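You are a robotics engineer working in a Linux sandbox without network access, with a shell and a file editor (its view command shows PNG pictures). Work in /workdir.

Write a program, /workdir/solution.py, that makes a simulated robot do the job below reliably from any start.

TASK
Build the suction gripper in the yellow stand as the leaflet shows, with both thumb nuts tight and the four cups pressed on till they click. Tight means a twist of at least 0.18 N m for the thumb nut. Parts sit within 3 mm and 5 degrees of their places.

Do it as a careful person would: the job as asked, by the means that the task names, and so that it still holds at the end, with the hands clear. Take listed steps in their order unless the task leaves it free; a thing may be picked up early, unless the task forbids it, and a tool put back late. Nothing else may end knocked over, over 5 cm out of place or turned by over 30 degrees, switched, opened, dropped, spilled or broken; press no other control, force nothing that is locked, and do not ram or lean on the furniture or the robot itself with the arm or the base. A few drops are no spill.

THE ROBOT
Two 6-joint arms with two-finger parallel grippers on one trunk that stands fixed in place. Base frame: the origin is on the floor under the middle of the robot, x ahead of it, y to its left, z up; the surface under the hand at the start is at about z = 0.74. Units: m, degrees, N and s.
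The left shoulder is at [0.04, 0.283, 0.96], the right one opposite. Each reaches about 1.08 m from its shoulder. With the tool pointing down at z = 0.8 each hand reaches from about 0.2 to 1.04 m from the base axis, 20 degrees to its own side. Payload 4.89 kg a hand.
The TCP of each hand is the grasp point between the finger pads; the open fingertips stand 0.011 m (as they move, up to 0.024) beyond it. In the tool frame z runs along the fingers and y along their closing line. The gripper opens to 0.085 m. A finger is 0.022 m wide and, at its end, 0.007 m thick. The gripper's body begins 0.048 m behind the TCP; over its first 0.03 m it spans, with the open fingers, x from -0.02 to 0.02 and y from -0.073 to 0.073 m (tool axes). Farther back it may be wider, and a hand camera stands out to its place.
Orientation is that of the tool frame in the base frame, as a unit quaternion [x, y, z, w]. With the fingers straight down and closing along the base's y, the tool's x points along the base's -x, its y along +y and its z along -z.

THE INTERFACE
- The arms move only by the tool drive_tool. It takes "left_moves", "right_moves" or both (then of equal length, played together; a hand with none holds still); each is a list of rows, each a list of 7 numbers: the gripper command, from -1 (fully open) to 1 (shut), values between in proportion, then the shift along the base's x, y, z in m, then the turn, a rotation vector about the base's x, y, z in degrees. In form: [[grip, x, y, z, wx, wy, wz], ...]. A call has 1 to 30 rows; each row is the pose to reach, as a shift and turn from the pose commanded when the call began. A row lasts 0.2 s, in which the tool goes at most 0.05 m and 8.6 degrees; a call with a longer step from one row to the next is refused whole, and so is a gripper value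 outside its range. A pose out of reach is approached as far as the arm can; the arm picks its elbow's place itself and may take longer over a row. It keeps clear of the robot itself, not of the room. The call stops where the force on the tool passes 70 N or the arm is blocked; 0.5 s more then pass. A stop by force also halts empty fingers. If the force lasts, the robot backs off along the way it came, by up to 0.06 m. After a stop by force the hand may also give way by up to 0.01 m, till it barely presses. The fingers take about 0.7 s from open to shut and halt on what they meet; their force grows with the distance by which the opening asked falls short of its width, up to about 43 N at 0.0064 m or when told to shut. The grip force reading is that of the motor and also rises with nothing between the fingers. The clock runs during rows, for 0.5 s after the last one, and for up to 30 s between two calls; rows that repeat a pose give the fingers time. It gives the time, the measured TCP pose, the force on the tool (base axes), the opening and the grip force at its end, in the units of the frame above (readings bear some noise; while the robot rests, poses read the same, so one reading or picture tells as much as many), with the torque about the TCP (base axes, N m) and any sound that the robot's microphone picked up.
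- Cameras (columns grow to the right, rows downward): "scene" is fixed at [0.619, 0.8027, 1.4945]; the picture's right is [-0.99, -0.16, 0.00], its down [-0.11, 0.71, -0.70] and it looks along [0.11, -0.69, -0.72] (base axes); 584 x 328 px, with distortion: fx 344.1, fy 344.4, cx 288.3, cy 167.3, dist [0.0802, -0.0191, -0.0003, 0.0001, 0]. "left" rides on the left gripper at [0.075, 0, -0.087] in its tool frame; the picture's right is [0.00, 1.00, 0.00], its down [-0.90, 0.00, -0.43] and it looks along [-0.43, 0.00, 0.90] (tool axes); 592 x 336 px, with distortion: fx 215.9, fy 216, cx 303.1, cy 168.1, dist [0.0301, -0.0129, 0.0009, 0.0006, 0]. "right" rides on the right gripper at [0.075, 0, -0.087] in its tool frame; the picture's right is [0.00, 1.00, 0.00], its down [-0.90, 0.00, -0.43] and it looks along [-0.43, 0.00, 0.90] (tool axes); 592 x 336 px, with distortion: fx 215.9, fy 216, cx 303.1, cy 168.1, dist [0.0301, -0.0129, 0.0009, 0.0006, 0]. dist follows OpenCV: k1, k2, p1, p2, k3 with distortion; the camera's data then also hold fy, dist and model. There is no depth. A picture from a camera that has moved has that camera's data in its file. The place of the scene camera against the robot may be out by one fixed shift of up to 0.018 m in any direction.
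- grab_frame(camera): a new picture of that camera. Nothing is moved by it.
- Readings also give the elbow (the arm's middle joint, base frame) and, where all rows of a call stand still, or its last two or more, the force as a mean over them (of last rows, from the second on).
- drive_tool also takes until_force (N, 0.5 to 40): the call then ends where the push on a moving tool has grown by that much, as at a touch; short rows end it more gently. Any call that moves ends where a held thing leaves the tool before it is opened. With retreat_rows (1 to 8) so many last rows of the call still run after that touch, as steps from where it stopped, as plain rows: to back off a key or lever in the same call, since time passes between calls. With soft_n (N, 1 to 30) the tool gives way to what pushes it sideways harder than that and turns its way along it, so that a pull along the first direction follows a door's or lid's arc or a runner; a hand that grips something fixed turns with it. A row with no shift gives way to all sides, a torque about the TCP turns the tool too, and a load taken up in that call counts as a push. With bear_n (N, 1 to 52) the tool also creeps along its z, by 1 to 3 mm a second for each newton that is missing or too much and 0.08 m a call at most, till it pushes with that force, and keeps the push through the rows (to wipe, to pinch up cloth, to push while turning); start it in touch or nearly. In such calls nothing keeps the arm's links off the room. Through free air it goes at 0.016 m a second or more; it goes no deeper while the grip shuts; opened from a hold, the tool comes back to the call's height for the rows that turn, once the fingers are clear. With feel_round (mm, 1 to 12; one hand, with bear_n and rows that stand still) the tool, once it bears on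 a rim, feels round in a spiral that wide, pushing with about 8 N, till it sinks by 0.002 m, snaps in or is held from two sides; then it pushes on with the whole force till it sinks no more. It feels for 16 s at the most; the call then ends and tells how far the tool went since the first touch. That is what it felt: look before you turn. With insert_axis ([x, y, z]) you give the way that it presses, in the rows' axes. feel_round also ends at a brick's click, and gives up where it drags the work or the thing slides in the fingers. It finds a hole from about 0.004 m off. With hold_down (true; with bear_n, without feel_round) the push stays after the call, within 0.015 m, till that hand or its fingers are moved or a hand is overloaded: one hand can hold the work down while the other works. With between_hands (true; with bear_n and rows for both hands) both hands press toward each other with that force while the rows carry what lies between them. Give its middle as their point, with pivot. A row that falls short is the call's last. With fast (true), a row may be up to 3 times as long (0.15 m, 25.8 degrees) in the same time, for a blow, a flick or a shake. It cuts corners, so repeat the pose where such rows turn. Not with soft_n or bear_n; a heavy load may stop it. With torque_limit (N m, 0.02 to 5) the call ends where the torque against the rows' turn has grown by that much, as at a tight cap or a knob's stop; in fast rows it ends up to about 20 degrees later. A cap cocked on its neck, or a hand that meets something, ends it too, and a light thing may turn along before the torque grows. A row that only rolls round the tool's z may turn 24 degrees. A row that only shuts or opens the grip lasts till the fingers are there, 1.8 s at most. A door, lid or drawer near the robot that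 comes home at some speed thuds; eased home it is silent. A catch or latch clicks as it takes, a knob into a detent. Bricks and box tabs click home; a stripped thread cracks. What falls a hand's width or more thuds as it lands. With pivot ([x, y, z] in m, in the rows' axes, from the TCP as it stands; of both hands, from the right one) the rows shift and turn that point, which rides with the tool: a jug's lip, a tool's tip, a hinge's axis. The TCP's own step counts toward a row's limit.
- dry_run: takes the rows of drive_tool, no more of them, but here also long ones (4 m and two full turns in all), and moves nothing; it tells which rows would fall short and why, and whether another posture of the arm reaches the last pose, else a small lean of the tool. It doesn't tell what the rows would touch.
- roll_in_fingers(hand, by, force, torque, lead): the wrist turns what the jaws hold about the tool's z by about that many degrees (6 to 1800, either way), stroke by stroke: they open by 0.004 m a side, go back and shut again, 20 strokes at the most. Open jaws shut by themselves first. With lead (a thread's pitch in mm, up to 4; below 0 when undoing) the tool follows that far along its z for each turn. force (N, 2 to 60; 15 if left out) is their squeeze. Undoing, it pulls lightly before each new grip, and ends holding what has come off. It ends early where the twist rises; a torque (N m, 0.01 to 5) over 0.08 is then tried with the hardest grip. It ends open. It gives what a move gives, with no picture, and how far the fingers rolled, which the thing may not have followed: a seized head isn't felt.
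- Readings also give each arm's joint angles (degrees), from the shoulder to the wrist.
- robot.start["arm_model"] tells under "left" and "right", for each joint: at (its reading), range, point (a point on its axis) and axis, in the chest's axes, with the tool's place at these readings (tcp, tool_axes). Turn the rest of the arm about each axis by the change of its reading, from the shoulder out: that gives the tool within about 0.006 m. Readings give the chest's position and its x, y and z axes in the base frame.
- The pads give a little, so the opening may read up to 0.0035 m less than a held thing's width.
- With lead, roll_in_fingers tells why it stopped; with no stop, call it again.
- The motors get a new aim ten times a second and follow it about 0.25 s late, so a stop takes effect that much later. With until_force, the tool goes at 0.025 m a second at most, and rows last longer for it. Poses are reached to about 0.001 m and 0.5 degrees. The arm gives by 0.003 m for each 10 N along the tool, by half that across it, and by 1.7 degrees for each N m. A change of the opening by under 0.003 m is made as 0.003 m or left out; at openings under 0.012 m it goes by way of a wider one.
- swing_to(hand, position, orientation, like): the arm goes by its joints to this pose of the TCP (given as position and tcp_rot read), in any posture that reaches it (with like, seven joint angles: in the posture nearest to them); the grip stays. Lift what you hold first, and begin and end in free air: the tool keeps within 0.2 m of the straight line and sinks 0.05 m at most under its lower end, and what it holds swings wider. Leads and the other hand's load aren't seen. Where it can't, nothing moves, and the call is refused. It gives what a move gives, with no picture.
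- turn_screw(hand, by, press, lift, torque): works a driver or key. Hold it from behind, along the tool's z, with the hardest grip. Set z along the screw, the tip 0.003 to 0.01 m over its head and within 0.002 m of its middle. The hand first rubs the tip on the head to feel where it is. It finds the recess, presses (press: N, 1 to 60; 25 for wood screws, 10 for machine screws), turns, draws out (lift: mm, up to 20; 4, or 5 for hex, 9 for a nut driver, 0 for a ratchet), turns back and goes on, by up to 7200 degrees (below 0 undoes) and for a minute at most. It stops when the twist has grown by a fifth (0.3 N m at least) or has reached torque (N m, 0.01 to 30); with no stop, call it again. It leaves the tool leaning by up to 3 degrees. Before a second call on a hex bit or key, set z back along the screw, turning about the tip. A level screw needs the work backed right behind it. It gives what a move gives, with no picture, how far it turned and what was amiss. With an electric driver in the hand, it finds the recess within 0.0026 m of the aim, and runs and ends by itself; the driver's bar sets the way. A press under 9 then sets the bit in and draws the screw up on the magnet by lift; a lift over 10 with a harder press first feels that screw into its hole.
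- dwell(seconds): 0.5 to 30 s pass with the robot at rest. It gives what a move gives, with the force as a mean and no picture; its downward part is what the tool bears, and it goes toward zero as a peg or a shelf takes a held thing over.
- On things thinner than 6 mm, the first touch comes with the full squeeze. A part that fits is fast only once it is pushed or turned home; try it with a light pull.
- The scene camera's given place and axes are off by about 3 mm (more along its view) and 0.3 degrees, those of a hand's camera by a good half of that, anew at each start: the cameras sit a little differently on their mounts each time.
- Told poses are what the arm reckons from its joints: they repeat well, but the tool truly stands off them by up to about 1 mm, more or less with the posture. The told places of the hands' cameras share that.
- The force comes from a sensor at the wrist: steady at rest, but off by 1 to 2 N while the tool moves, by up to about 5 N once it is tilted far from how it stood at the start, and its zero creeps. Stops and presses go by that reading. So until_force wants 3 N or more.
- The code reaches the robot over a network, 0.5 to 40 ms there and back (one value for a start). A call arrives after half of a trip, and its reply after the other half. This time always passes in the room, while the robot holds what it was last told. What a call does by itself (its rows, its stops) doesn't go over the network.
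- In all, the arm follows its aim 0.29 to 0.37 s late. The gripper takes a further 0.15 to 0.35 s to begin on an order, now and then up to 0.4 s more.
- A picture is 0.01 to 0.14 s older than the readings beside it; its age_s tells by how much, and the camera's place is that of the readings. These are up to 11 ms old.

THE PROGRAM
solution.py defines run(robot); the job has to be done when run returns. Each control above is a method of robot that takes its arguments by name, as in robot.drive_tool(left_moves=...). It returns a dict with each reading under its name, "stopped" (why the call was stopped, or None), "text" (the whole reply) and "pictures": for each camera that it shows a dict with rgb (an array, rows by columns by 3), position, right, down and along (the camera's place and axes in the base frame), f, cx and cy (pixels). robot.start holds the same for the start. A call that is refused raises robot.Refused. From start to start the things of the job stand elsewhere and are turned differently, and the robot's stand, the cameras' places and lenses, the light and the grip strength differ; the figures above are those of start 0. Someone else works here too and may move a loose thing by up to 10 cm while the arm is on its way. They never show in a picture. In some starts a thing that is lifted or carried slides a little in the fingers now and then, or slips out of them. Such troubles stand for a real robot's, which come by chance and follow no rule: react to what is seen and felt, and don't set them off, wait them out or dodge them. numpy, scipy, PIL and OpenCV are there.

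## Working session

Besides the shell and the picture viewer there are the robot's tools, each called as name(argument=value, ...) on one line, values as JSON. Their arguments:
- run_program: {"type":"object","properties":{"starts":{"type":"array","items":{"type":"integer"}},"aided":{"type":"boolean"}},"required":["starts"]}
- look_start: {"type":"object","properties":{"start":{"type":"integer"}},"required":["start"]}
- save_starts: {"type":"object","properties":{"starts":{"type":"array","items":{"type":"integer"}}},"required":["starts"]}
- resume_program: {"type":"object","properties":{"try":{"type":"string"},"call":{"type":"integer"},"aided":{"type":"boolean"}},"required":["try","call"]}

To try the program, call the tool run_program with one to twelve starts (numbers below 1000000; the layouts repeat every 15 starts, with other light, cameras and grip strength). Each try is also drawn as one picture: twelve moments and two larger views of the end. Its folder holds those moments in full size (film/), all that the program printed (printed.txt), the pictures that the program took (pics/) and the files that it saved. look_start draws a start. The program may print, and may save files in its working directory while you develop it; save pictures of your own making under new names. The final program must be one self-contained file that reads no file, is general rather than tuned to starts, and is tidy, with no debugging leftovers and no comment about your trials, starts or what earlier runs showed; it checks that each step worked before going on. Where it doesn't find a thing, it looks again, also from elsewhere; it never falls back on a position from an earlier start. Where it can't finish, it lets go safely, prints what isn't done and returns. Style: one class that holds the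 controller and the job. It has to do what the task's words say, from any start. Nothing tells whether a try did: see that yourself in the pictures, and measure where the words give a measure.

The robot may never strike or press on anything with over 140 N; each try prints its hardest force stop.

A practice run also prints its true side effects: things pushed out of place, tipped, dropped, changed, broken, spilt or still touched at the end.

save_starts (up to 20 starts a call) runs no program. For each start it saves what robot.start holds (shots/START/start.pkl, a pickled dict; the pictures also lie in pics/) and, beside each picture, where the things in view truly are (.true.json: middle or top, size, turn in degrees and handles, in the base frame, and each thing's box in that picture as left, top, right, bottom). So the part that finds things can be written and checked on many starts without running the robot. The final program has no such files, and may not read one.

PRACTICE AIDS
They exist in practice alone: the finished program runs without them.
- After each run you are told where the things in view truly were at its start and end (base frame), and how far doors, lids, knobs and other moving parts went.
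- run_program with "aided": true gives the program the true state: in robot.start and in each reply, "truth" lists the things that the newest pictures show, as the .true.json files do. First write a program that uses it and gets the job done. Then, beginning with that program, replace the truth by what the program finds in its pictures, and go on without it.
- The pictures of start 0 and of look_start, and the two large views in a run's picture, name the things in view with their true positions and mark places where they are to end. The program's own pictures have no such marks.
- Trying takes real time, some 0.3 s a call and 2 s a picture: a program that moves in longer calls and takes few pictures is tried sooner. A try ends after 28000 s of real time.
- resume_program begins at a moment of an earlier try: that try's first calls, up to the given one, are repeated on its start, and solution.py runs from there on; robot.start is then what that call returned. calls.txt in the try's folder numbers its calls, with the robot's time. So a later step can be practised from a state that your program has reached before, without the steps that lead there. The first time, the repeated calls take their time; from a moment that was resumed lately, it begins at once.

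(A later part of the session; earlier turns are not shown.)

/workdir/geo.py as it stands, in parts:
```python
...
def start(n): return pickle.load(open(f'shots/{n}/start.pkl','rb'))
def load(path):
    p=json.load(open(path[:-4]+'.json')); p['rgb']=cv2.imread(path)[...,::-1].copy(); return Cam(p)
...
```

```bash
cd /workdir && ls && cat src/p1_geometry.py && cat src/p2_vision.py
```

```text
col.py
cols.pkl
data.py
e1.py
e2.py
e3.py
e4.py
e5.py
e6.py
e7.py
e8.py
e9.py
geo.py
last.sh
lib.py
mounts.pkl
obs.pkl
pics
runs
sheet.py
shots
solution.py
src
start0
t1.py
t2.py
t3.py
t4.py
t5.py
t6.py
t7.py
t8.py
truth.py
xlib.py
ylib.py
"""Builds the four-cup suction gripper in the yellow stand, in the leaflet's order.

The hand cameras find the parts by colour and fit a model of each to its outline.  Every part is
then brought to its place by one loop: look, grasp, carry, look again, feel it in, check.  A part
that was moved, has slid in the fingers or has fallen is found again, stood up and taken anew.
Lengths are in metres, angles in degrees, poses are 4 x 4 matrices in the base frame.
"""
from types import SimpleNamespace as Record

import cv2
import numpy as np
from scipy.spatial.transform import Rotation

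MM = 0.001
TABLE = 0.74
UP = np.array([0.0, 0.0, 1.0])
SIDE = {"left": 1, "right": -1}
OPEN = 85 * MM


# ---------------------------------------------------------------- poses

def pose(position=(0, 0, 0), turn=(0, 0, 0)):
    """A pose from a position and a rotation vector."""
    result = np.eye(4)
    result[:3, :3] = cv2.Rodrigues(np.radians(np.array(turn, float)))[0]
    result[:3, 3] = position
    return result


def apply(frame, points):
    return np.asarray(points, float) @ frame[:3, :3].T + frame[:3, 3]


def inverse(frame):
    return np.linalg.inv(frame)


def shifted(frame, shift):
    return pose(shift) @ frame


def turn_between(start, end):
    """The rotation vector, in base axes, that takes one pose's axes to the other's."""
    return Rotation.from_matrix(end[:3, :3] @ start[:3, :3].T).as_rotvec(degrees=True)


def heading(frame):
    return np.degrees(np.arctan2(frame[1, 0], frame[0, 0]))


def lean(frame):
    return np.degrees(np.arccos(np.clip(frame[2, 2], -1, 1)))


def apart(first, second):
    """The level distance between two poses."""
    return np.linalg.norm(first[:2, 3] - second[:2, 3])


def wrapped(angle):
    return (angle + 180) % 360 - 180


def tool_pose(position, yaw=0.0, tilt=0.0):
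    """Fingers down, leaning by tilt towards yaw, with the camera on the side they lean away from."""
    return pose(position, (0, 0, yaw)) @ pose(turn=(0, 180 - tilt, 0))


# ---------------------------------------------------------------- shapes (given in mm)

def box(x, y, z):
    return MM * np.array([(a, b, c) for a in x for b in y for c in z], float)


def ring(radius, z, x=0.0, count=20):
    angles = np.linspace(0, 2 * np.pi, count, endpoint=False)
    radius = radius * (1 + np.pi ** 2 / count ** 2 / 3)
    return MM * np.c_[x + radius * np.cos(angles), radius * np.sin(angles), np.full(count, z)]


def lathe(*profile, x=0.0):
    """The convex solid through these (height, radius) rings."""
    return np.vstack([ring(radius, z, x) for z, radius in profile])


def tip_reach(width):
    """How far the fingertips stand beyond the TCP at this opening."""
    return -0.03285 + np.sqrt(0.05715 ** 2 - (width / 2 - 0.0055) ** 2)


def finger_solids(width):
    """The gripper in the tool frame as convex solids: both fingers with their links, and the palm."""
    y, z = width / MM / 2, tip_reach(width) / MM
    finger = [box((-11, 11), (y, y + 7.5), (z - 38, z)),
              np.vstack([box((-8, 8), (y + 7, y + 10), [z - 2]), box((-8, 8), (y + 7, y + 16), (z - 42, z - 16))]),
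              box((-14, 14), (y + 3, y + 31), (z - 57, z - 39)),
              np.vstack([box((-20, 20), (y + 2, y + 14), (z - 51, z - 39)), box((-20, 20), (6, 19), (-83, -71))]),
              np.vstack([box((-14, 14), (y + 19, y + 31), (z - 57, z - 45)), box((-14, 14), (y / 4 + 44, y / 4 + 60), (-93, -70))])]
    return finger + [solid * (1, -1, 1) for solid in finger] + [box((-20, 20), (-24, 24), (-85, -52))]


def circle_marks(radius, z, x=0.0, count=28):
    """A circle's points on an upward face, each with the direction across the edge."""
    angles = np.linspace(0, 2 * np.pi, count, endpoint=False)
    across = np.c_[np.cos(angles), np.sin(angles), np.zeros(count)]
    return np.c_[MM * (radius * across + (x, 0, z)), across]


def shape(name, solids, marks=(), **more):
    """A thing as the cameras see it: (colour, convex solid) pairs and the rims of its holes."""
    colours, solids = zip(*solids)
    corners = np.vstack(solids)
    return Record(name=name, colours=colours, solids=solids, marks=np.vstack([np.zeros((0, 6)), *marks]),
                  height=corners[:, 2].max(), size=np.abs(corners[:, :2]).max(axis=0), **more)


STUDS, NIPPLES = (-68, 68), (-102, -34, 34, 102)
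STAND = shape("stand", [("yellow", box((-125, 125), (-42, 42), (0, 8)))]
              + [("yellow", box(ends, (-29, 29), (8, 34))) for ends in ((-91, -55), (55, 91))],
              key=0, round=False)
BLOCK = shape("parts block", [("white", box((-87, 87), (-57, 57), (4, 18)))], key=0, round=False)
HOUSING = shape("housing", [("dark", box((-85, 85), (-23, 23), (10, 40)))]
                + [("white", lathe((40, 3), (74, 3), x=x)) for x in STUDS],
                [circle_marks(10.3, 40), circle_marks(8.3, 40, -34), circle_marks(8.3, 40, 34)],
                key=0, round=False)
GASKET = shape("gasket", [("red", box((-85, 85), (-23, 23), (0, 4)))], key=0, round=False)
BAR = shape("cup bar", [("white", box((-122, 122), (-23, 23), [18]))]
            + [("yellow", lathe((19, 12), (22, 12), (33, 7.5), x=x)) for x in NIPPLES],
            [circle_marks(3.7, 18, x, 14) for x in STUDS], key=1, round=False)
SILENCER = shape("silencer", [("cream", lathe((0, 10), (39, 10)))], key=0, round=True)
CARTRIDGE = shape("cartridge", [("dull", lathe((0, 8), (24, 8))), ("green", lathe((24, 8), (39, 8)))],
                  key=1, round=True)
NUT = shape("thumb nut", [("dark", lathe((0, 7.8), (13, 7.8))), ("dark", lathe((13, 13), (27, 13)))],
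            key=1, round=True)
STRAINER = shape("strainer", [("yellow", lathe((0, 3.8), (8, 3.8))), ("bronze", lathe((8, 6.5), (19, 6.5), (21, 5)))],
                 key=1, round=True)
CUP = shape("cup", [("blue", lathe((0, 13), (12, 13))), ("blue", lathe((12, 13), (16, 17.5), (21, 13))),
                    ("blue", lathe((21, 13), (25.5, 17.5), (31, 13))), ("blue", lathe((31, 13), (39.5, 20)))],
            key=2, round=True)


# ---------------------------------------------------------------- pictures

# Bounds on log(red / green), log(blue / green) and log(green), each taken against the table's colour.
COLOURS = {
    "table": ((-0.08, 0.08), (-0.07, 0.07), (-1.0, 0.5)),
    "blue": ((-9, -0.07), (0.19, 9), (-9, 0.5)),
    "green": ((-9, -0.25), (-9, -0.3), (-1.5, 9)),
    "red": ((0.7, 9), (-0.85, -0.3), (-1.5, 9)),
    "yellow": ((0.12, 0.62), (-9, -0.75), (-1.6, 9)),
    "bronze": ((0.42, 0.75), (-1.1, -0.5), (-1.4, 0.1)),
    "cream": ((0.12, 0.36), (-0.58, -0.25), (-0.7, 9)),
    "white": ((0.08, 0.3), (-0.24, -0.04), (-0.55, 9)),
    "dark": ((-0.1, 0.5), (-0.35, 0.15), (-9, -0.85)),
    "dull": ((0.1, 0.95), (-0.5, 0.05), (-9, -0.45)),
}


def make_view(picture, tool, width, mount_error):
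    """A picture freed of its distortion, with the camera's corrected place and the fingers masked."""
    matrix = np.array([[picture["f"], 0, picture["cx"]], [0, picture.get("fy", picture["f"]), picture["cy"]], [0, 0, 1]])
    size = picture["rgb"].shape[1::-1]
    maps = cv2.initUndistortRectifyMap(matrix, np.array(picture.get("dist", [0] * 5), float), None, matrix, size, cv2.CV_32FC1)
    rgb = cv2.remap(np.float32(picture["rgb"]), *maps, cv2.INTER_CUBIC, borderMode=cv2.BORDER_REPLICATE)
    u, _, vt = np.linalg.svd(np.array([picture["right"], picture["down"], picture["along"]], float))
    view = Record(rgb=np.maximum(cv2.GaussianBlur(rgb, (0, 0), 0.6), 0) + 2, axes=u @ vt, matrix=matrix, tool=tool,
                  place=np.array(picture["position"]) + tool[:3, :3] @ mount_error, maps={}, logs=None)
    view.frame = (maps[0] > 2) & (maps[0] < size[0] - 3) & (maps[1] > 2) & (maps[1] < size[1] - 3)
    view.open = view.frame & ~silhouette(view, finger_solids(width), tool, 2)
    return view


def project(view, points):
    local = (np.asarray(points) - view.place) @ view.axes.T
    return (local / np.maximum(local[..., 2:], 0.005)) @ view.matrix[:2].T


def sample(image, pixels):
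    """The image's values at these pixels; zero outside it."""
    flat = np.float32(np.clip(pixels, -9, 9999)).reshape(-1, 2)
    padded = np.resize(flat, (-(-len(flat) // 1024), 1024, 2)) if len(flat) else np.zeros((1, 1024, 2), np.float32)
    values = cv2.remap(np.asarray(image, np.float32), padded, None, cv2.INTER_LINEAR)
    return values.reshape((-1,) + image.shape[2:])[:len(flat)].reshape(pixels.shape[:-1] + image.shape[2:])


def silhouette(view, solids, frame, margin=0):
    mask = np.zeros(view.rgb.shape[:2], np.uint8)
    for solid in solids:
        pixels = np.clip(project(view, apply(frame, solid)), -3e4, 3e4)
        cv2.fillConvexPoly(mask, cv2.convexHull(np.int32(np.round(pixels * 8))), 1, shift=3)
    return grown(mask, margin)


def grown(mask, margin):
    kernel = cv2.getStructuringElement(cv2.MORPH_ELLIPSE, (2 * abs(margin) + 1,) * 2)
    return (cv2.dilate if margin > 0 else cv2.erode)(np.uint8(mask), kernel) > 0


def table_colour(views):
    """The commonest colour that these views show on the table's plane in front of the robot."""
    spots = np.array([(x, y, TABLE) for x in np.arange(0.64, 1.02, 0.006) for y in np.arange(-0.2, 0.5, 0.006)])
    seen = np.vstack([sample(v.rgb, project(v, spots))[sample(v.open, project(v, spots)) > 0.9] for v in views])
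    tints = np.log(seen[:, ::2] / seen[:, 1:2])
    tint = np.median(tints, axis=0)
    return np.median(seen[np.linalg.norm(tints - tint, axis=1) < 0.08], axis=0)


def balance(view, table):
    """Puts the view's colours in terms of the table's, whatever the light and the exposure."""
    rgb = view.rgb / np.float32(table)
    tints = np.log(rgb[..., ::2] / rgb[..., 1:2])
    bare = (np.abs(tints).max(axis=2) < 0.05) & view.open
    view.rgb = rgb / (np.percentile(rgb[bare, 1], 60) if bare.sum() > 2000 else 1.0)
    view.logs = np.dstack([tints, np.log(view.rgb[..., 1])])


def colour_map(view, *names):
    """How surely each pixel has one of these colours, from 0 to 1."""
    if names not in view.maps:
        bounds = [np.float32(COLOURS[name]) for name in names]
        softness = np.float32([0.06, 0.06, 0.2])
        depth = [(np.minimum(view.logs - b[:, 0], b[:, 1] - view.logs) / softness).min(axis=2) for b in bounds]
        view.maps[names] = np.clip(0.5 + np.max(depth, axis=0), 0, 1)
    return view.maps[names]


# ---------------------------------------------------------------- fitting a shape to its outline

def outline(view, kind, frame):
    """Points of the shape that make its outline in the view, with the way out and the length each stands for."""
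    hulls, found = [], []
    for solid in kind.solids:
        corners = apply(frame, solid)
        pixels = project(view, corners)
        order = cv2.convexHull(np.float32(pixels), returnPoints=False).ravel()
        start, end = order, np.roll(order, -1)
        edge = pixels[end] - pixels[start]
        length = np.maximum(np.linalg.norm(edge, axis=1), 1e-6)
        normal = edge[:, ::-1] * (1, -1) / length[:, None]
        hulls.append((normal, (normal * pixels[start]).sum(axis=1)))
        counts = np.clip(np.ceil(length / 2.5), 1, 60).astype(int)
        index = np.repeat(np.arange(len(order)), counts)
        part = (np.arange(len(index)) - (np.cumsum(counts) - counts)[index] + 0.5) / counts[index]
        points = corners[start[index]] + part[:, None] * (corners[end] - corners[start])[index]
        found.append(np.c_[points, normal[index], np.minimum(length / counts, 4)[index]])
    found = np.vstack(found)
    pixels = project(view, found[:, :3])
    outer = np.all([(pixels @ normal.T - offset).max(axis=1) > -0.15 for normal, offset in hulls], axis=0)
    return found[outer]


def marked_edges(view, kind, frame):
    """The rims of the shape's holes, in the form of outline()."""
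    points, across = apply(frame, kind.marks[:, :3]), kind.marks[:, 3:] @ frame[:3, :3].T
    along = project(view, points + MM * np.cross(frame[:3, 2], across)) - project(view, points)
    normal = along[:, ::-1] * (1, -1) / np.maximum(np.linalg.norm(along, axis=1, keepdims=True), 1e-9)
    return np.c_[points, normal, np.full(len(points), 2.0)]


def edge_offsets(view, kind, edges, reach, by_colour):
    """How far out along its normal each edge point finds the picture's edge, and how clearly."""
    steps = np.arange(-reach - 2, reach + 2.1, 0.5)
    lines = project(view, edges[:, :3])[:, None] + steps[:, None] * edges[:, None, 3:5]
    if by_colour:
        inside = sample(colour_map(view, *sorted(set(kind.colours))), lines)
        strength = (inside[:, :-8] + inside[:, 2:-6] - inside[:, 6:-2] - inside[:, 8:]) / 2
    else:
        rgb = sample(view.rgb, lines)
        bright = rgb.mean(axis=2, keepdims=True)
        look = np.dstack([rgb / (bright + 0.15), bright * (1.2 if "dark" in kind.colours or "white" in kind.colours else 0.3)])
        strength = np.linalg.norm(look[:, 5:-3] - look[:, 3:-5], axis=2) * 4
    free = sample(view.open, lines) > 0.9
    strength = strength * (free[:, :-8] & free[:, 8:])
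    best = np.argmax(strength * (1 - 0.3 * np.abs(steps[4:-4]) / reach), axis=1)
    middle = np.clip(best, 1, strength.shape[1] - 2)
    before, peak, after = (strength[np.arange(len(best)), middle + k] for k in (-1, 0, 1))
    offset = steps[4:-4][middle] + 0.25 * np.clip((before - after) / np.minimum(before - 2 * peak + after, -1e-6), -2, 2)
    return offset, np.clip((peak - 0.1) / 0.4, 0, 1) * (best == middle) * (np.minimum(before, after) > 0)


def freedom(shift=(0, 0, 0), turn=(0, 0, 0), axes=np.eye(3)):
    """The ways in which a fit may move a pose: their expected sizes in mm and degrees along these axes."""
    ways = np.zeros((6, 6))
    ways[:3, :3], ways[3:, 3:] = axes * np.multiply(shift, MM), axes * np.radians(turn)
    return ways[:, np.any(ways, axis=0)]


def fit(views, kind, start, ways, reaches=(8, 5, 3)):
    """Moves the pose until the shape's outline lies on the pictures' edges: first by colour, then by contrast."""
    centre = apply(start, (0, 0, kind.height / 2))
    amounts, frame = np.zeros(ways.shape[1] + 1), start
    for reach, by_colour in [(r, True) for r in reaches] + [(2.5, False), (2, False), (1.5, False)]:
        rows, offsets, weights = [], [], []
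        for view in views:
            edges = outline(view, kind, frame)
            swelling = np.ones(len(edges))
            if not by_colour:
                edges = np.vstack([edges, marked_edges(view, kind, frame)])
                swelling = np.pad(swelling, (0, len(edges) - len(swelling)))
            offset, clarity = edge_offsets(view, kind, edges, reach, by_colour)
            local = (edges[:, :3] - view.place) @ view.axes.T
            depth = np.maximum(local[:, 2:], 0.02)
            pull = np.c_[edges[:, 3:5], -(edges[:, 3:5] * local[:, :2]).sum(axis=1, keepdims=True) / depth]
            pull = pull @ view.axes * view.matrix[0, 0] / depth
            arms = edges[:, :3] - apply(frame, (0, 0, kind.height / 2))
            rows.append(np.c_[np.c_[pull, np.cross(arms, pull)] @ ways, swelling * (1.0 if by_colour else 0.25)])
            offsets.append(offset)
            weights.append(clarity * edges[:, 5])
        rows, offsets, weights = np.vstack(rows), np.concatenate(offsets), np.concatenate(weights)
        amounts[-1] = 0
        step, noise = np.zeros_like(amounts), (3.0 if by_colour else 1.0)
        for spread in np.geomspace(reach, reach / 4, 4):
            trust = weights / (1 + ((offsets - rows @ step) / spread) ** 2) ** 2 / noise ** 2
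            step = np.linalg.solve(rows.T @ (rows * trust[:, None]) + np.eye(len(step)), rows.T @ (trust * offsets) - amounts)
        amounts += step
        twist = ways @ amounts[:-1]
        frame = pose(centre + twist[:3], np.degrees(twist[3:])) @ shifted(start, -centre)
    return frame


def likeness(views, kind, frame):
    """How well the views bear out this pose, from 0 to 1: its colours inside, others outside, an edge between."""
    scores, weights = [], []
    for view in views:
        middle = apply(frame, (0, 0, kind.height / 2))
        if sample(view.frame, project(view, middle[None]))[0] < 0.5 and kind.round:
            continue
        whole = np.zeros_like(view.open)
        inside = np.zeros(whole.shape, np.float32)
        for colour, solid in sorted(zip(kind.colours, kind.solids),
                                    key=lambda pair: -np.linalg.norm(apply(frame, pair[1].mean(axis=0)) - view.place)):
            mask = silhouette(view, [solid], frame)
            inside[mask] = colour_map(view, colour)[mask]
            whole |= mask
        core, fringe = grown(whole, -1) & view.open, grown(whole, 4) & ~grown(whole, 1) & view.open
        if core.sum() < 12 or (whole & view.open).sum() < 0.5 * whole.sum():
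            continue
        edges = outline(view, kind, frame)
        offset, clarity = edge_offsets(view, kind, edges, 2, False)
        shown = edges[:, 5] * (sample(view.open, project(view, edges[:, :3])) > 0.9)
        sharp = (np.sqrt(clarity) * np.exp(-(offset / 1.2) ** 2)) @ shown / (shown.sum() + 1e-9)
        outside = colour_map(view, kind.colours[kind.key])[fringe].mean() if fringe.any() else 1.0
        scores.append(inside[core].mean() * (1 - outside) * sharp)
        weights.append(np.sqrt(core.sum()))
    return np.average(scores, weights=weights) if scores else 0.0


# ---------------------------------------------------------------- finding things

CELL = 2.5 * MM
WORK_AREA = ((0.56, 1.16), (-0.56, 0.80))


def grid_of(area):
    return np.stack(np.meshgrid(*[np.arange(*span, CELL) for span in area], indexing="ij"), axis=-1)


def evidence(views, colour, cells, z):
    """The share of the views that show this colour at each cell of a level plane."""
    points = np.dstack([cells, np.full(cells.shape[:2], z)])
    total, weight = 0.0, 1.0
    for view in views:
        pixels = project(view, points)
        trust = sample(view.open, pixels) / ((points - view.place) ** 2).sum(axis=2)
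        total, weight = total + trust * sample(colour_map(view, colour), pixels), weight + trust
    return np.float32(total / weight)


def candidates(views, kind, area, base):
    """Upright poses on the level base at which the kind's telling colour lies in the right pattern, best first."""
    colour = kind.colours[kind.key]
    solids = [s for s, c in zip(kind.solids, kind.colours) if c == colour] if kind is BAR else [kind.solids[kind.key]]
    heights = solids[0][:, 2]
    cells = grid_of(area)
    shown = evidence(views, colour, cells, base + (heights.mean() if kind.round or kind is BAR else heights.max()))
    half = int(np.linalg.norm(kind.size) / CELL) + 6
    yaws = [0] if kind.round else np.arange(0, 180, 4)
    fits = []
    for yaw in yaws:
        mask = np.zeros((2 * half + 1,) * 2, np.uint8)
        for solid in solids:
            corners = apply(pose(turn=(0, 0, yaw)), solid)[:, 1::-1] / CELL + half
            cv2.fillConvexPoly(mask, cv2.convexHull(np.int32(np.round(corners * 8))), 1, shift=3)
        core, fringe = grown(mask, -1), grown(mask, 5) & ~grown(mask, 1)
        fits.append(cv2.filter2D(shown, -1, np.float32(core / core.sum() - fringe / fringe.sum()), borderType=cv2.BORDER_CONSTANT))
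    best, turned = np.max(fits, axis=0), np.argmax(fits, axis=0)
    peaks = np.argwhere((best >= cv2.dilate(best, np.ones((7, 7)))) & (best > 0.15))
    peaks = sorted(map(tuple, peaks), key=lambda peak: -best[peak])
    return [pose((*cells[peak], base), (0, 0, yaws[turned[peak]])) for peak in peaks]
```

```bash
cd /workdir && cat lib.py data.py t3.py ylib.py xlib.py last.sh; ls runs | head -80
```

```text
import glob
for f in sorted(glob.glob('/workdir/src/p[1-4]*.py')): exec(compile(open(f).read(),f,'exec'))
from data import *
from geo import Cam
def tool_of(p):
    M=np.eye(4); M[:3,:3]=Rotation.from_quat(p['q']).as_matrix(); M[:3,3]=p['p']; return M
KIND={'ejector housing':HOUSING,'gasket':GASKET,'cup bar':BAR,'silencer':SILENCER,'ejector cartridge':CARTRIDGE,'thumb nut':NUT,'bronze strainer':STRAINER,'bellows cup':CUP}
def true_pose(o): return pose((o['centre'][0],o['centre'][1],o['foot_top_z'][0]),(0,0,o['yaw']))
def draw(view,items,centre=None,half=40,s=5):
    im=np.clip(255*(view.rgb*np.float32([0.43,0.51,0.57]))**0.75,0,255).astype(np.uint8)
    if centre is None: x0=y0=0; crop=im
    else:
        c=project(view,centre); x0,y0=int(c[0])-half,int(c[1])-half
        crop=cv2.warpAffine(im,np.float32([[1,0,-x0],[0,1,-y0]]),(2*half,2*half))
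    crop=cv2.resize(crop,None,fx=s,fy=s,interpolation=cv2.INTER_CUBIC)
    for k,f,*col in items:
        e=np.vstack([outline(view,k,f),marked_edges(view,k,f)])
        for u in (project(view,e[:,:3])-[x0,y0]+0.5)*s-0.5: cv2.circle(crop,(int(np.clip(u[0],-99,9999)*16),int(np.clip(u[1],-99,9999)*16)),14 if s>1.5 else 6,col[0] if col else (255,0,255),-1,cv2.LINE_AA,4)
    return crop
import pickle,glob,numpy as np,cv2
def D(s): return pickle.load(open(glob.glob(f'runs/01[12]_start{s}/data.pkl')[0],'rb'))
def T(s):
    t={}
    for p in D(s):
        l=p['truth'] or []
        if isinstance(l,dict): l=l['things']
        for i in l: t[(i['name'],tuple(i['centre']))]=i
    return list(t.values())
def grid(ims,out,cols,s=1,flip=True,labels=None):
    a=[]
    for k,im in enumerate(ims):
        if im.ndim==2: im=np.dstack([im]*3)
        im=np.ascontiguousarray(im[::-1,::-1,::-1] if flip else im[...,::-1]).astype(np.uint8)
        if s!=1: im=cv2.resize(im,None,fx=s,fy=s,interpolation=cv2.INTER_AREA if s<1 else cv2.INTER_CUBIC)
        if labels is not None: cv2.putText(im,str(labels[k]),(4,14),0,0.45,(0,255,255),1)
        a.append(im)
    H=max(i.shape[0] for i in a);W=max(i.shape[1] for i in a)
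    a=[cv2.copyMakeBorder(i,0,H-i.shape[0],0,W-i.shape[1],0) for i in a]
    while len(a)%cols: a.append(a[0]*0)
    cv2.imwrite(out,np.vstack([np.hstack(a[i:i+cols]) for i in range(0,len(a),cols)]))
from lib import *
import time,sys
def pads(w):
    y,z=w/MM/2,tip_reach(w)/MM
    return [('dark',np.vstack([box((-11,11),(s*y,s*(y+7.3)),(z-37.5,z-3.5)),box((-7.5,7.5),(s*y,s*(y+7.3)),[z])])) for s in(1,-1)]
def calib(P):
    V=[make_view(p,tool_of(p),p['w'],np.zeros(3)) for p in P]; t=table_colour(V); out=[]
    for v in V:
        balance(v,t); w=0.0852; k=shape('pads',pads(w)); y,z=w/2,tip_reach(w)
        keep=[box((-16,16),(sg*(y/MM-6),sg*(y/MM+0)),(-22,z/MM+5)) for sg in(1,-1)]+[box((6,16),(sg*(y/MM),sg*(y/MM+6)),(z/MM-1,z/MM+5)) for sg in(1,-1)]
        v.open=silhouette(v,keep,v.tool,3)
        out.append((inverse(v.tool)@fit([v],k,v.tool,freedom((3,3,3)),(6,4)))[:3,3])
    return t,-np.median(out,0)
def views(s,idx=range(8)):
    d=D(s); C={'left':calib(d[:4]),'right':calib(d[4:8])}; V=[]
    for i in idx:
        p=d[i]; v=make_view(p,tool_of(p),p['w'],C[p['hand']][1]); balance(v,C[p['hand']][0]); V.append(v)
    return V
if __name__=='__main__':
  for s in map(int,sys.argv[1:]):
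    t0=time.time(); V=views(s); tt=T(s); print('start',s,'views %.1f'%(time.time()-t0))
    for k in (STAND,BLOCK,HOUSING,GASKET,BAR,SILENCER,CARTRIDGE,NUT,STRAINER,CUP):
        t0=time.time(); tr=[true_pose(o) for o in tt if KIND.get(o['name']) is k]
        C=candidates(V,k,WORK_AREA,TABLE+(0.014 if k is GASKET else 0)); out=[]
        for c in C[:len(tr)+4 if k.round else 2]:
            f=fit(V,k,c,freedom((10,10,3),(0,0,0 if k.round else 5)),(6,4,3)); l=likeness(V,k,f)
            e=min([(f-g)[:3,3]*1000 for g in tr],key=np.linalg.norm) if tr else None
            out.append('%.2f'%l+(str(np.round(e,1)) if e is not None and np.linalg.norm(e)<15 else '(X %.3f %.3f %.3f %.1f)'%(*f[:3,3],heading(f))))
        print('  ',k.name,len(C),'%.1fs'%(time.time()-t0),*out)
import numpy as np, cv2, pickle, time
from scipy.spatial.transform import Rotation as Rot
DOWN=Rot.from_quat([0,1,0,0])
def ori(yaw=0,pitch=0,roll=0):
    return Rot.from_euler('z',yaw,degrees=True)*Rot.from_euler('y',-pitch,degrees=True)*Rot.from_euler('x',roll,degrees=True)*DOWN
def G(w): return float(np.clip(1-2*w/0.085,-1,1))
def tip(w): return 0.0243-0.05715+np.sqrt(0.05715**2-(w/2-0.0055)**2)
class Y:
    def __init__(s,robot):
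        s.r=robot; s.last=robot.start; s.grip={h:G(s.last[h+'_gripper_width']) for h in('left','right')}; s.p={};s.R={}
        for h in s.grip: s.sync(h)
    def sync(s,h): s.p[h]=s.pos(h); s.R[h]=s.rot(h)
    def pos(s,h): return np.array(s.last[h+'_position'])
    def rot(s,h): return Rot.from_quat(s.last[h+'_tcp_rot'])
    def go(s,h,p=None,R=None,w=None,step=0.045,settle=1,**k):
        if w is not None: s.grip[h]=G(w)
        p=s.p[h] if p is None else np.array(p,float); R=s.R[h] if R is None else R
        while True:
            d=p-s.p[h]; v=(R*s.R[h].inv()).as_rotvec(degrees=True)
            n=max(1,int(np.ceil(np.linalg.norm(d)/step)),int(np.ceil(np.linalg.norm(v)/8)))
            m=min(n+settle,30); f=[min(1,(i+1)/n) for i in range(m)]
            s.last=s.r.drive_tool(**{h+'_moves':[[s.grip[h],*map(float,d*t),*map(float,v*t)] for t in f]},**k)
            if s.last['stopped']:
                t=(s.pos(h)-s.p[h])@d/max(d@d,1e-12); print('   stopped:',s.last['stopped'][:90])
            else: t=f[-1]
            s.p[h]=s.p[h]+d*t; s.R[h]=Rot.from_rotvec(v*t,degrees=True)*s.R[h]
            if f[-1]==1 or s.last['stopped']: break
        return s.last
    def by(s,h,d,**k): return s.go(h,s.p[h]+np.array(d),**k)
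    def fine(s,h,p,R):
        p=np.array(p); s.go(h,p+[0,0,0.004],R,settle=0); s.go(h,p,R)
        for i in range(2):
            e=p-s.pos(h)
            if np.hypot(*e[:2])<0.00025: break
            q=s.p[h]+e; s.go(h,q+[0,0,0.003],settle=0); s.go(h,q)
    def jaw(s,h,w): return s.go(h,w=w,settle=0)
    def still(s,h,n=3): return s.go(h,settle=n-1)
    def snap(s,h): return s.r.grab_frame(camera=h)['pictures'][h]
    def show(s,h,tag=''):
        l=s.last; print(tag,'t',l['time_s'],'p',l[h+'_position'],'F',l[h+'_ft_force'],'T',l[h+'_ft_torque'],'w',l[h+'_gripper_width'],'gf',l[h+'_gripper_force'])
        std=('time_s','left_','right_','chest','left joints','right joints','stopped in row')
        e=[t for t in l['text'].split('\n') if not t.startswith(std)]
        if e: print('   >>',e)
    def down(s,h,dist,F=4,step=0.002): return s.by(h,[0,0,-dist],step=step,settle=0,until_force=F)
    def pick(s,h,xy,tipz,d,R,sq=0.007,op=None,z0=0.74):
        z=R.apply([0,0,1]); t=np.array([*xy,z0+tipz])-z*tip(d)
        s.go(h,[*s.p[h][:2],0.90],settle=0); s.go(h,[t[0]-0.01,t[1],0.88],R,w=op or d+0.02); s.go(h,t+[0,0,0.045]); s.snap(h); s.fine(h,t,R)
        s.jaw(h,max(d-sq,0)); s.still(h,2); s.show(h,'grip'); s.snap(h); s.by(h,[0,0,0.02],step=0.01); s.go(h,[s.p[h][0]-0.01,s.p[h][1],0.88]); s.still(h); s.show(h,'lifted')
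    def put(s,h,xy,tipz,d,R,F=3,z0=0.74,over=0.012,deep=0.006,op=0.012):
        z=R.apply([0,0,1]); t=np.array([*xy,z0+tipz])-z*tip(d)
        s.go(h,[t[0],t[1],0.88],R); s.fine(h,t+[0,0,over],R); s.still(h); s.show(h,'over'); s.snap(h)
        s.down(h,over+deep,F); s.show(h,f'down (expected z {t[2]:.4f})'); s.still(h); s.show(h,'still'); s.snap(h)
        if op: s.jaw(h,d+op); s.by(h,[0,0,0.02],step=0.01); s.go(h,[s.p[h][0],s.p[h][1],0.88]); s.snap(h)
import numpy as np, cv2, pickle, time
from scipy.spatial.transform import Rotation as Rot
DOWN=Rot.from_quat([0,1,0,0])
def ori(yaw=0,pitch=0,roll=0):
    # pitch>0 : fingers lean to +x
    return Rot.from_euler('z',yaw,degrees=True)*Rot.from_euler('y',-pitch,degrees=True)*Rot.from_euler('x',roll,degrees=True)*DOWN
CAMP=np.array([0.075,0,-0.087])
class X:
    def __init__(s,robot):
        s.r=robot; s.last=robot.start; s.grip={'left':-1,'right':-1}; s.n=0
    def pos(s,h): return np.array(s.last[h+'_position'])
    def rot(s,h): return Rot.from_quat(s.last[h+'_tcp_rot'])
    def drive(s,h,rows,**k):
        s.last=s.r.drive_tool(**{h+'_moves':[[float(v) for v in r] for r in rows]},**k)
        if s.last['stopped']: print('stopped:',s.last['stopped'])
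        return s.last
    def go(s,h,p=None,R=None,grip=None,step=0.045,**k):
        if grip is not None: s.grip[h]=grip
        p=s.pos(h) if p is None else np.array(p,float); R=s.rot(h) if R is None else R
        while True:
            d=p-s.pos(h); w=(R*s.rot(h).inv()).as_rotvec(degrees=True)
            n=max(1,int(np.ceil(np.linalg.norm(d)/step)),int(np.ceil(np.linalg.norm(w)/8)))
            m=min(n,30)
            s.drive(h,[[s.grip[h],*(d*(i+1)/n),*(w*(i+1)/n)] for i in range(m)],**k)
            if m==n or s.last['stopped']: break
        return s.last
    def look(s,h,campos,R):
        s.go(h,np.array(campos)-R.apply(CAMP),R)
        return s.snap(h)
    def snap(s,h):
        r=s.r.grab_frame(camera=h); return r['pictures'][h]
    def show(s,h,tag=''):
        l=s.last; print(tag,'t',l['time_s'],'p',l[h+'_position'],'q',l[h+'_tcp_rot'],'F',l[h+'_ft_force'],'T',l[h+'_ft_torque'],'w',l[h+'_gripper_width'],'gf',l[h+'_gripper_force'])
def elbow(h,p,R):
    sg=1 if h=='left' else -1
    z=R.apply([0,0,1]); w=np.array(p)-0.242*z-np.array([0.06,0.42*sg,0.96])
    r=np.hypot(w[0],w[1]); a=np.arctan2(w[1],w[0])+sg*np.arcsin(0.134/r)
    f=np.array([np.cos(a),np.sin(a),0]); n=np.array([-f[1],f[0],0])
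    l=np.cross(z,n); l/=np.linalg.norm(l)
    v=w-0.1*l; d=np.hypot(v@f,v[2])
    c=(d*d-0.425**2-0.392**2)/(2*0.425*0.392)
    return np.degrees(np.arccos(c)) if c<1 else -1000*(d-0.817)
def G(w): return 1-2*w/0.085
def still(x,h,n=3,grip=None,**k):
    if grip is not None: x.grip[h]=grip
    return x.drive(h,[[x.grip[h],0,0,0,0,0,0]]*n,**k)
def rel(x,h,d,n=1,w=(0,0,0),**k):
    return x.drive(h,[[x.grip[h],*(np.array(d)*(i+1)/n),*(np.array(w)*(i+1)/n)] for i in range(n)],**k)
def fine(x,h,p,R,grip=None):
    x.go(h,p,R,grip); still(x,h,2); x.go(h,p,R); still(x,h,2)
def extra(x):
    std=('time_s','left_','right_','chest','left joints','right joints')
    print('   >>',[l for l in x.last['text'].split('\n') if not l.startswith(std)], [k for k in x.last if not k.startswith(std)])
d=$(ls -d /workdir/runs/* | tail -1); echo $d; date; cat $d/printed.txt; tail -1 $d/calls.txt
002_start3
003_start0
004_start0
005_start0
006_start0
007_start0
008_start0
009_start0
010_start0
011_start1
011_start2
011_start3
011_start4
012_start10
012_start11
012_start12
012_start13
012_start14
012_start15
012_start5
012_start6
012_start7
012_start8
012_start9
013_start0
013_start10
013_start11
013_start13
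013_start2
013_start4
013_start5
013_start9
```

```bash
cd /workdir && cat t8.py; cat e9.py; ls runs/013_start0 runs/013_start0/pics | head -40; python3 - <<'E'
import pickle
d=pickle.load(open('shots/0/start.pkl','rb'))
print(d.keys()); print(d['arm_model']); print({k:(v if k!='rgb' else v.shape) for k,v in d['pictures']['left'].items()})
E
```

```text
from t5 import *
import sys
OBS=pickle.load(open('obs.pkl','rb'))
names=['mx','my','mz','rx','ry','rz','sx','sy','syaw','L','W','swell','zbot','f','k1','cx','cy','ax','ay']
def solve(s,free,x0=None):
    obs,zt,yy,xi=OBS[s]; x=np.zeros(len(names)); x[:9]=xi[:9]; idx=[names.index(n) for n in free]
    for k,v in (x0 or {}).items(): x[names.index(k)]=v
    def r(z):
        x[idx]=z; out=[]; sp=pose((0.85+x[6]*MM,yy+x[7]*MM,zt-0.008),(x[17],x[18],0))@pose(turn=(0,0,90+x[8]))
        for v0,loc,n,uv in obs:
            l=loc*[1+x[9]/250,1+x[10]/84,1]; l[:,2]+=(0.008-loc[:,2])/8*x[12]
            c=np.array([303.1,168.1]); q=(project(corrected(v0,x),apply(sp,l))-c); q=q*(1+x[13]/100+x[14]/100*(q**2).sum(1,keepdims=True)/216**2)+c+x[15:17]
            out.append(((q-uv)*n).sum(1)+x[11])
        return np.concatenate(out)
    sol=least_squares(r,x[idx].copy(),loss='soft_l1',f_scale=0.2); r(sol.x)
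    return x,np.median(np.abs(sol.fun))
if __name__=='__main__':
  base=names[:9]+['swell']
  for extra in ([],['zbot'],['zbot','f'],['zbot','L','W'],['zbot','f','k1','cx','cy'],['zbot','ax','ay']):
    R=[solve(s,base+extra) for s in Y]; X=np.array([r[0] for r in R])
    print(extra,'rms',np.round([r[1] for r in R],2))
    for n in ['mx','mz','ry','swell']+extra: print('     ',n,np.round(X[:,names.index(n)],2))
STANDS={}
def run(robot):
    y=Y(robot); data=[]; h='left'
    S=np.array(STANDS[round(robot.start['left_position'][0],2),round(robot.start['left_position'][1],2)])
    def snap(h,tag):
        r=robot.grab_frame(camera=h); p=dict(r['pictures'][h])
        p.update(hand=h,tag=tag,p=y.last[h+'_position'],q=y.last[h+'_tcp_rot'],w=y.last[h+'_gripper_width'],cp=y.p[h].copy(),cq=y.R[h].as_quat(),joints=y.last[h+'_joint angles'])
        data.append(p)
    y.go('right',[0.6,-0.4,1.05])
    for z,yaws in ((0.90,(0,60,120)),(0.835,(120,60,0,-60,-120)),(0.90,(-120,-60))):
        for yaw in yaws:
            y.go(h,[S[0]-0.02,S[1],z],ori(yaw),w=0.085,settle=3); snap(h,'spin')
    y.go(h,[S[0]-0.02,S[1],0.86],ori(0,30),settle=3); snap(h,'tilt')
    y.go(h,[S[0]-0.02,S[1],0.86],ori(-90,30),settle=3); snap(h,'tilt')
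    for w,R in ((0.085,ori(-90)),(0.03,ori(-90))):
        y.go(h,[S[0]-0.02,S[1],0.835],R,w=w,settle=3); snap(h,'w')
    for w in (0.013,0.03,0.06):
      for k in range(1):
        y.go(h,[S[0],S[1],0.748+tip(w)+0.006],ori(-90),w=w,settle=4)
        y.down(h,0.012,F=3,step=0.001); y.still(h,3); l=y.last
        print('touch',w,l[h+'_position'],l[h+'_ft_force'],l[h+'_gripper_width'],'plate z %.4f'%(l[h+'_position'][2]-tip(w)))
        data.append(dict(tag='touch',w=l[h+'_gripper_width'],p=l[h+'_position'],F=l[h+'_ft_force'])); snap(h,'touched'); y.by(h,[0,0,0.01])
    pickle.dump(data,open('data.pkl','wb'))
runs/013_start0:
calls.txt
data.pkl
film
film.png
pics
printed.txt
solution.py

runs/013_start0/pics:
000_left.json
000_left.png
000_right.json
000_right.png
000_scene.json
000_scene.png
003_left.json
003_left.png
006_left.json
006_left.png
008_left.json
008_left.png
010_left.json
010_left.png
013_left.json
013_left.png
015_left.json
015_left.png
018_left.json
018_left.png
020_left.json
020_left.png
022_left.json
022_left.png
025_left.json
025_left.png
027_left.json
027_left.png
030_left.json
030_left.png
dict_keys(['stopped', 'text', 'time_s', 'left_position', 'left_tcp_rot', 'left_ft_force', 'left_ft_torque', 'left_gripper_width', 'left_gripper_force', 'left_joint angles', 'left_elbow', 'right_position', 'right_tcp_rot', 'right_ft_force', 'right_ft_torque', 'right_gripper_width', 'right_gripper_force', 'right_joint angles', 'right_elbow', 'chest position', 'chest axes', 'pictures', 'arm_model'])
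{'left': {'at': [8.42, -0.86, 0.0, 99.22, 98.39, 89.99, 8.38], 'range': [[-170.0, 170.0], [-95.0, 112.0], [0.0, 0.0], [2.0, 164.0], [-66.0, 273.0], [-170.0, 170.0], [-175.0, 175.0]], 'point': [[0.06, 0.42, 0.0], [0.0398, 0.2835, 0.0], [0.0398, 0.2835, 0.0], [0.0527, 0.414, 0.425], [0.4363, 0.3572, 0.3679], [0.4177, 0.2316, 0.3679], [0.5167, 0.2169, 0.268]], 'axis': [[0.0, 0.0, -1.0], [0.1465, 0.9892, 0.0], [0.0, 0.0, 0.0], [0.1465, 0.9892, 0.0], [-0.1465, -0.9892, 0.0], [0.9892, -0.1465, 0.0005], [-0.0004, 0.0003, 1.0]], 'slides': [False, False, False, False, False, False, False], 'tcp': [0.5167, 0.2168, 0.1259], 'tool_axes': [[-1.0, 0.0007, -0.0004], [0.0007, 1.0, -0.0003], [0.0004, -0.0003, -1.0]]}, 'right': {'at': [-4.41, 13.68, 0.0, 85.55, 99.25, 90.02, -4.38], 'range': [[-170.0, 170.0], [-95.0, 112.0], [0.0, 0.0], [2.0, 164.0], [-66.0, 273.0], [-170.0, 170.0], [-175.0, 175.0]], 'point': [[0.06, -0.42, 0.0], [0.0706, -0.2824, 0.0], [0.0706, -0.2824, 0.0], [0.1608, -0.4208, 0.4129], [0.5466, -0.4505, 0.35], [0.5563, -0.3239, 0.35], [0.6561, -0.3316, 0.2501]], 'axis': [[0.0, 0.0, 1.0], [0.077, 0.997, 0.0], [0.0, 0.0, 0.0], [0.077, 0.997, 0.0], [-0.077, -0.997, 0.0], [-0.997, 0.077, -0.0003], [0.0003, -0.0004, -1.0]], 'slides': [False, False, False, False, False, False, False], 'tcp': [0.6561, -0.3317, 0.108], 'tool_axes': [[-1.0, 0.0005, -0.0003], [0.0005, 1.0, -0.0004], [0.0003, -0.0004, -1.0]]}}
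{'position': array([0.4412, 0.2156, 1.1732]), 'right': array([2.8e-03, 1.0e+00, 8.0e-04]), 'down': array([ 0.9028, -0.0029,  0.43  ]), 'along': array([ 4.300e-01, -5.000e-04, -9.028e-01]), 'f': 215.9, 'cx': 303.1, 'cy': 168.1, 'fy': 216.0, 'dist': array([ 0.0301, -0.0129,  0.0009,  0.0006,  0.    ]), 'model': 'radial', 'age_s': 0.095, 'rgb': (336, 592, 3)}
```

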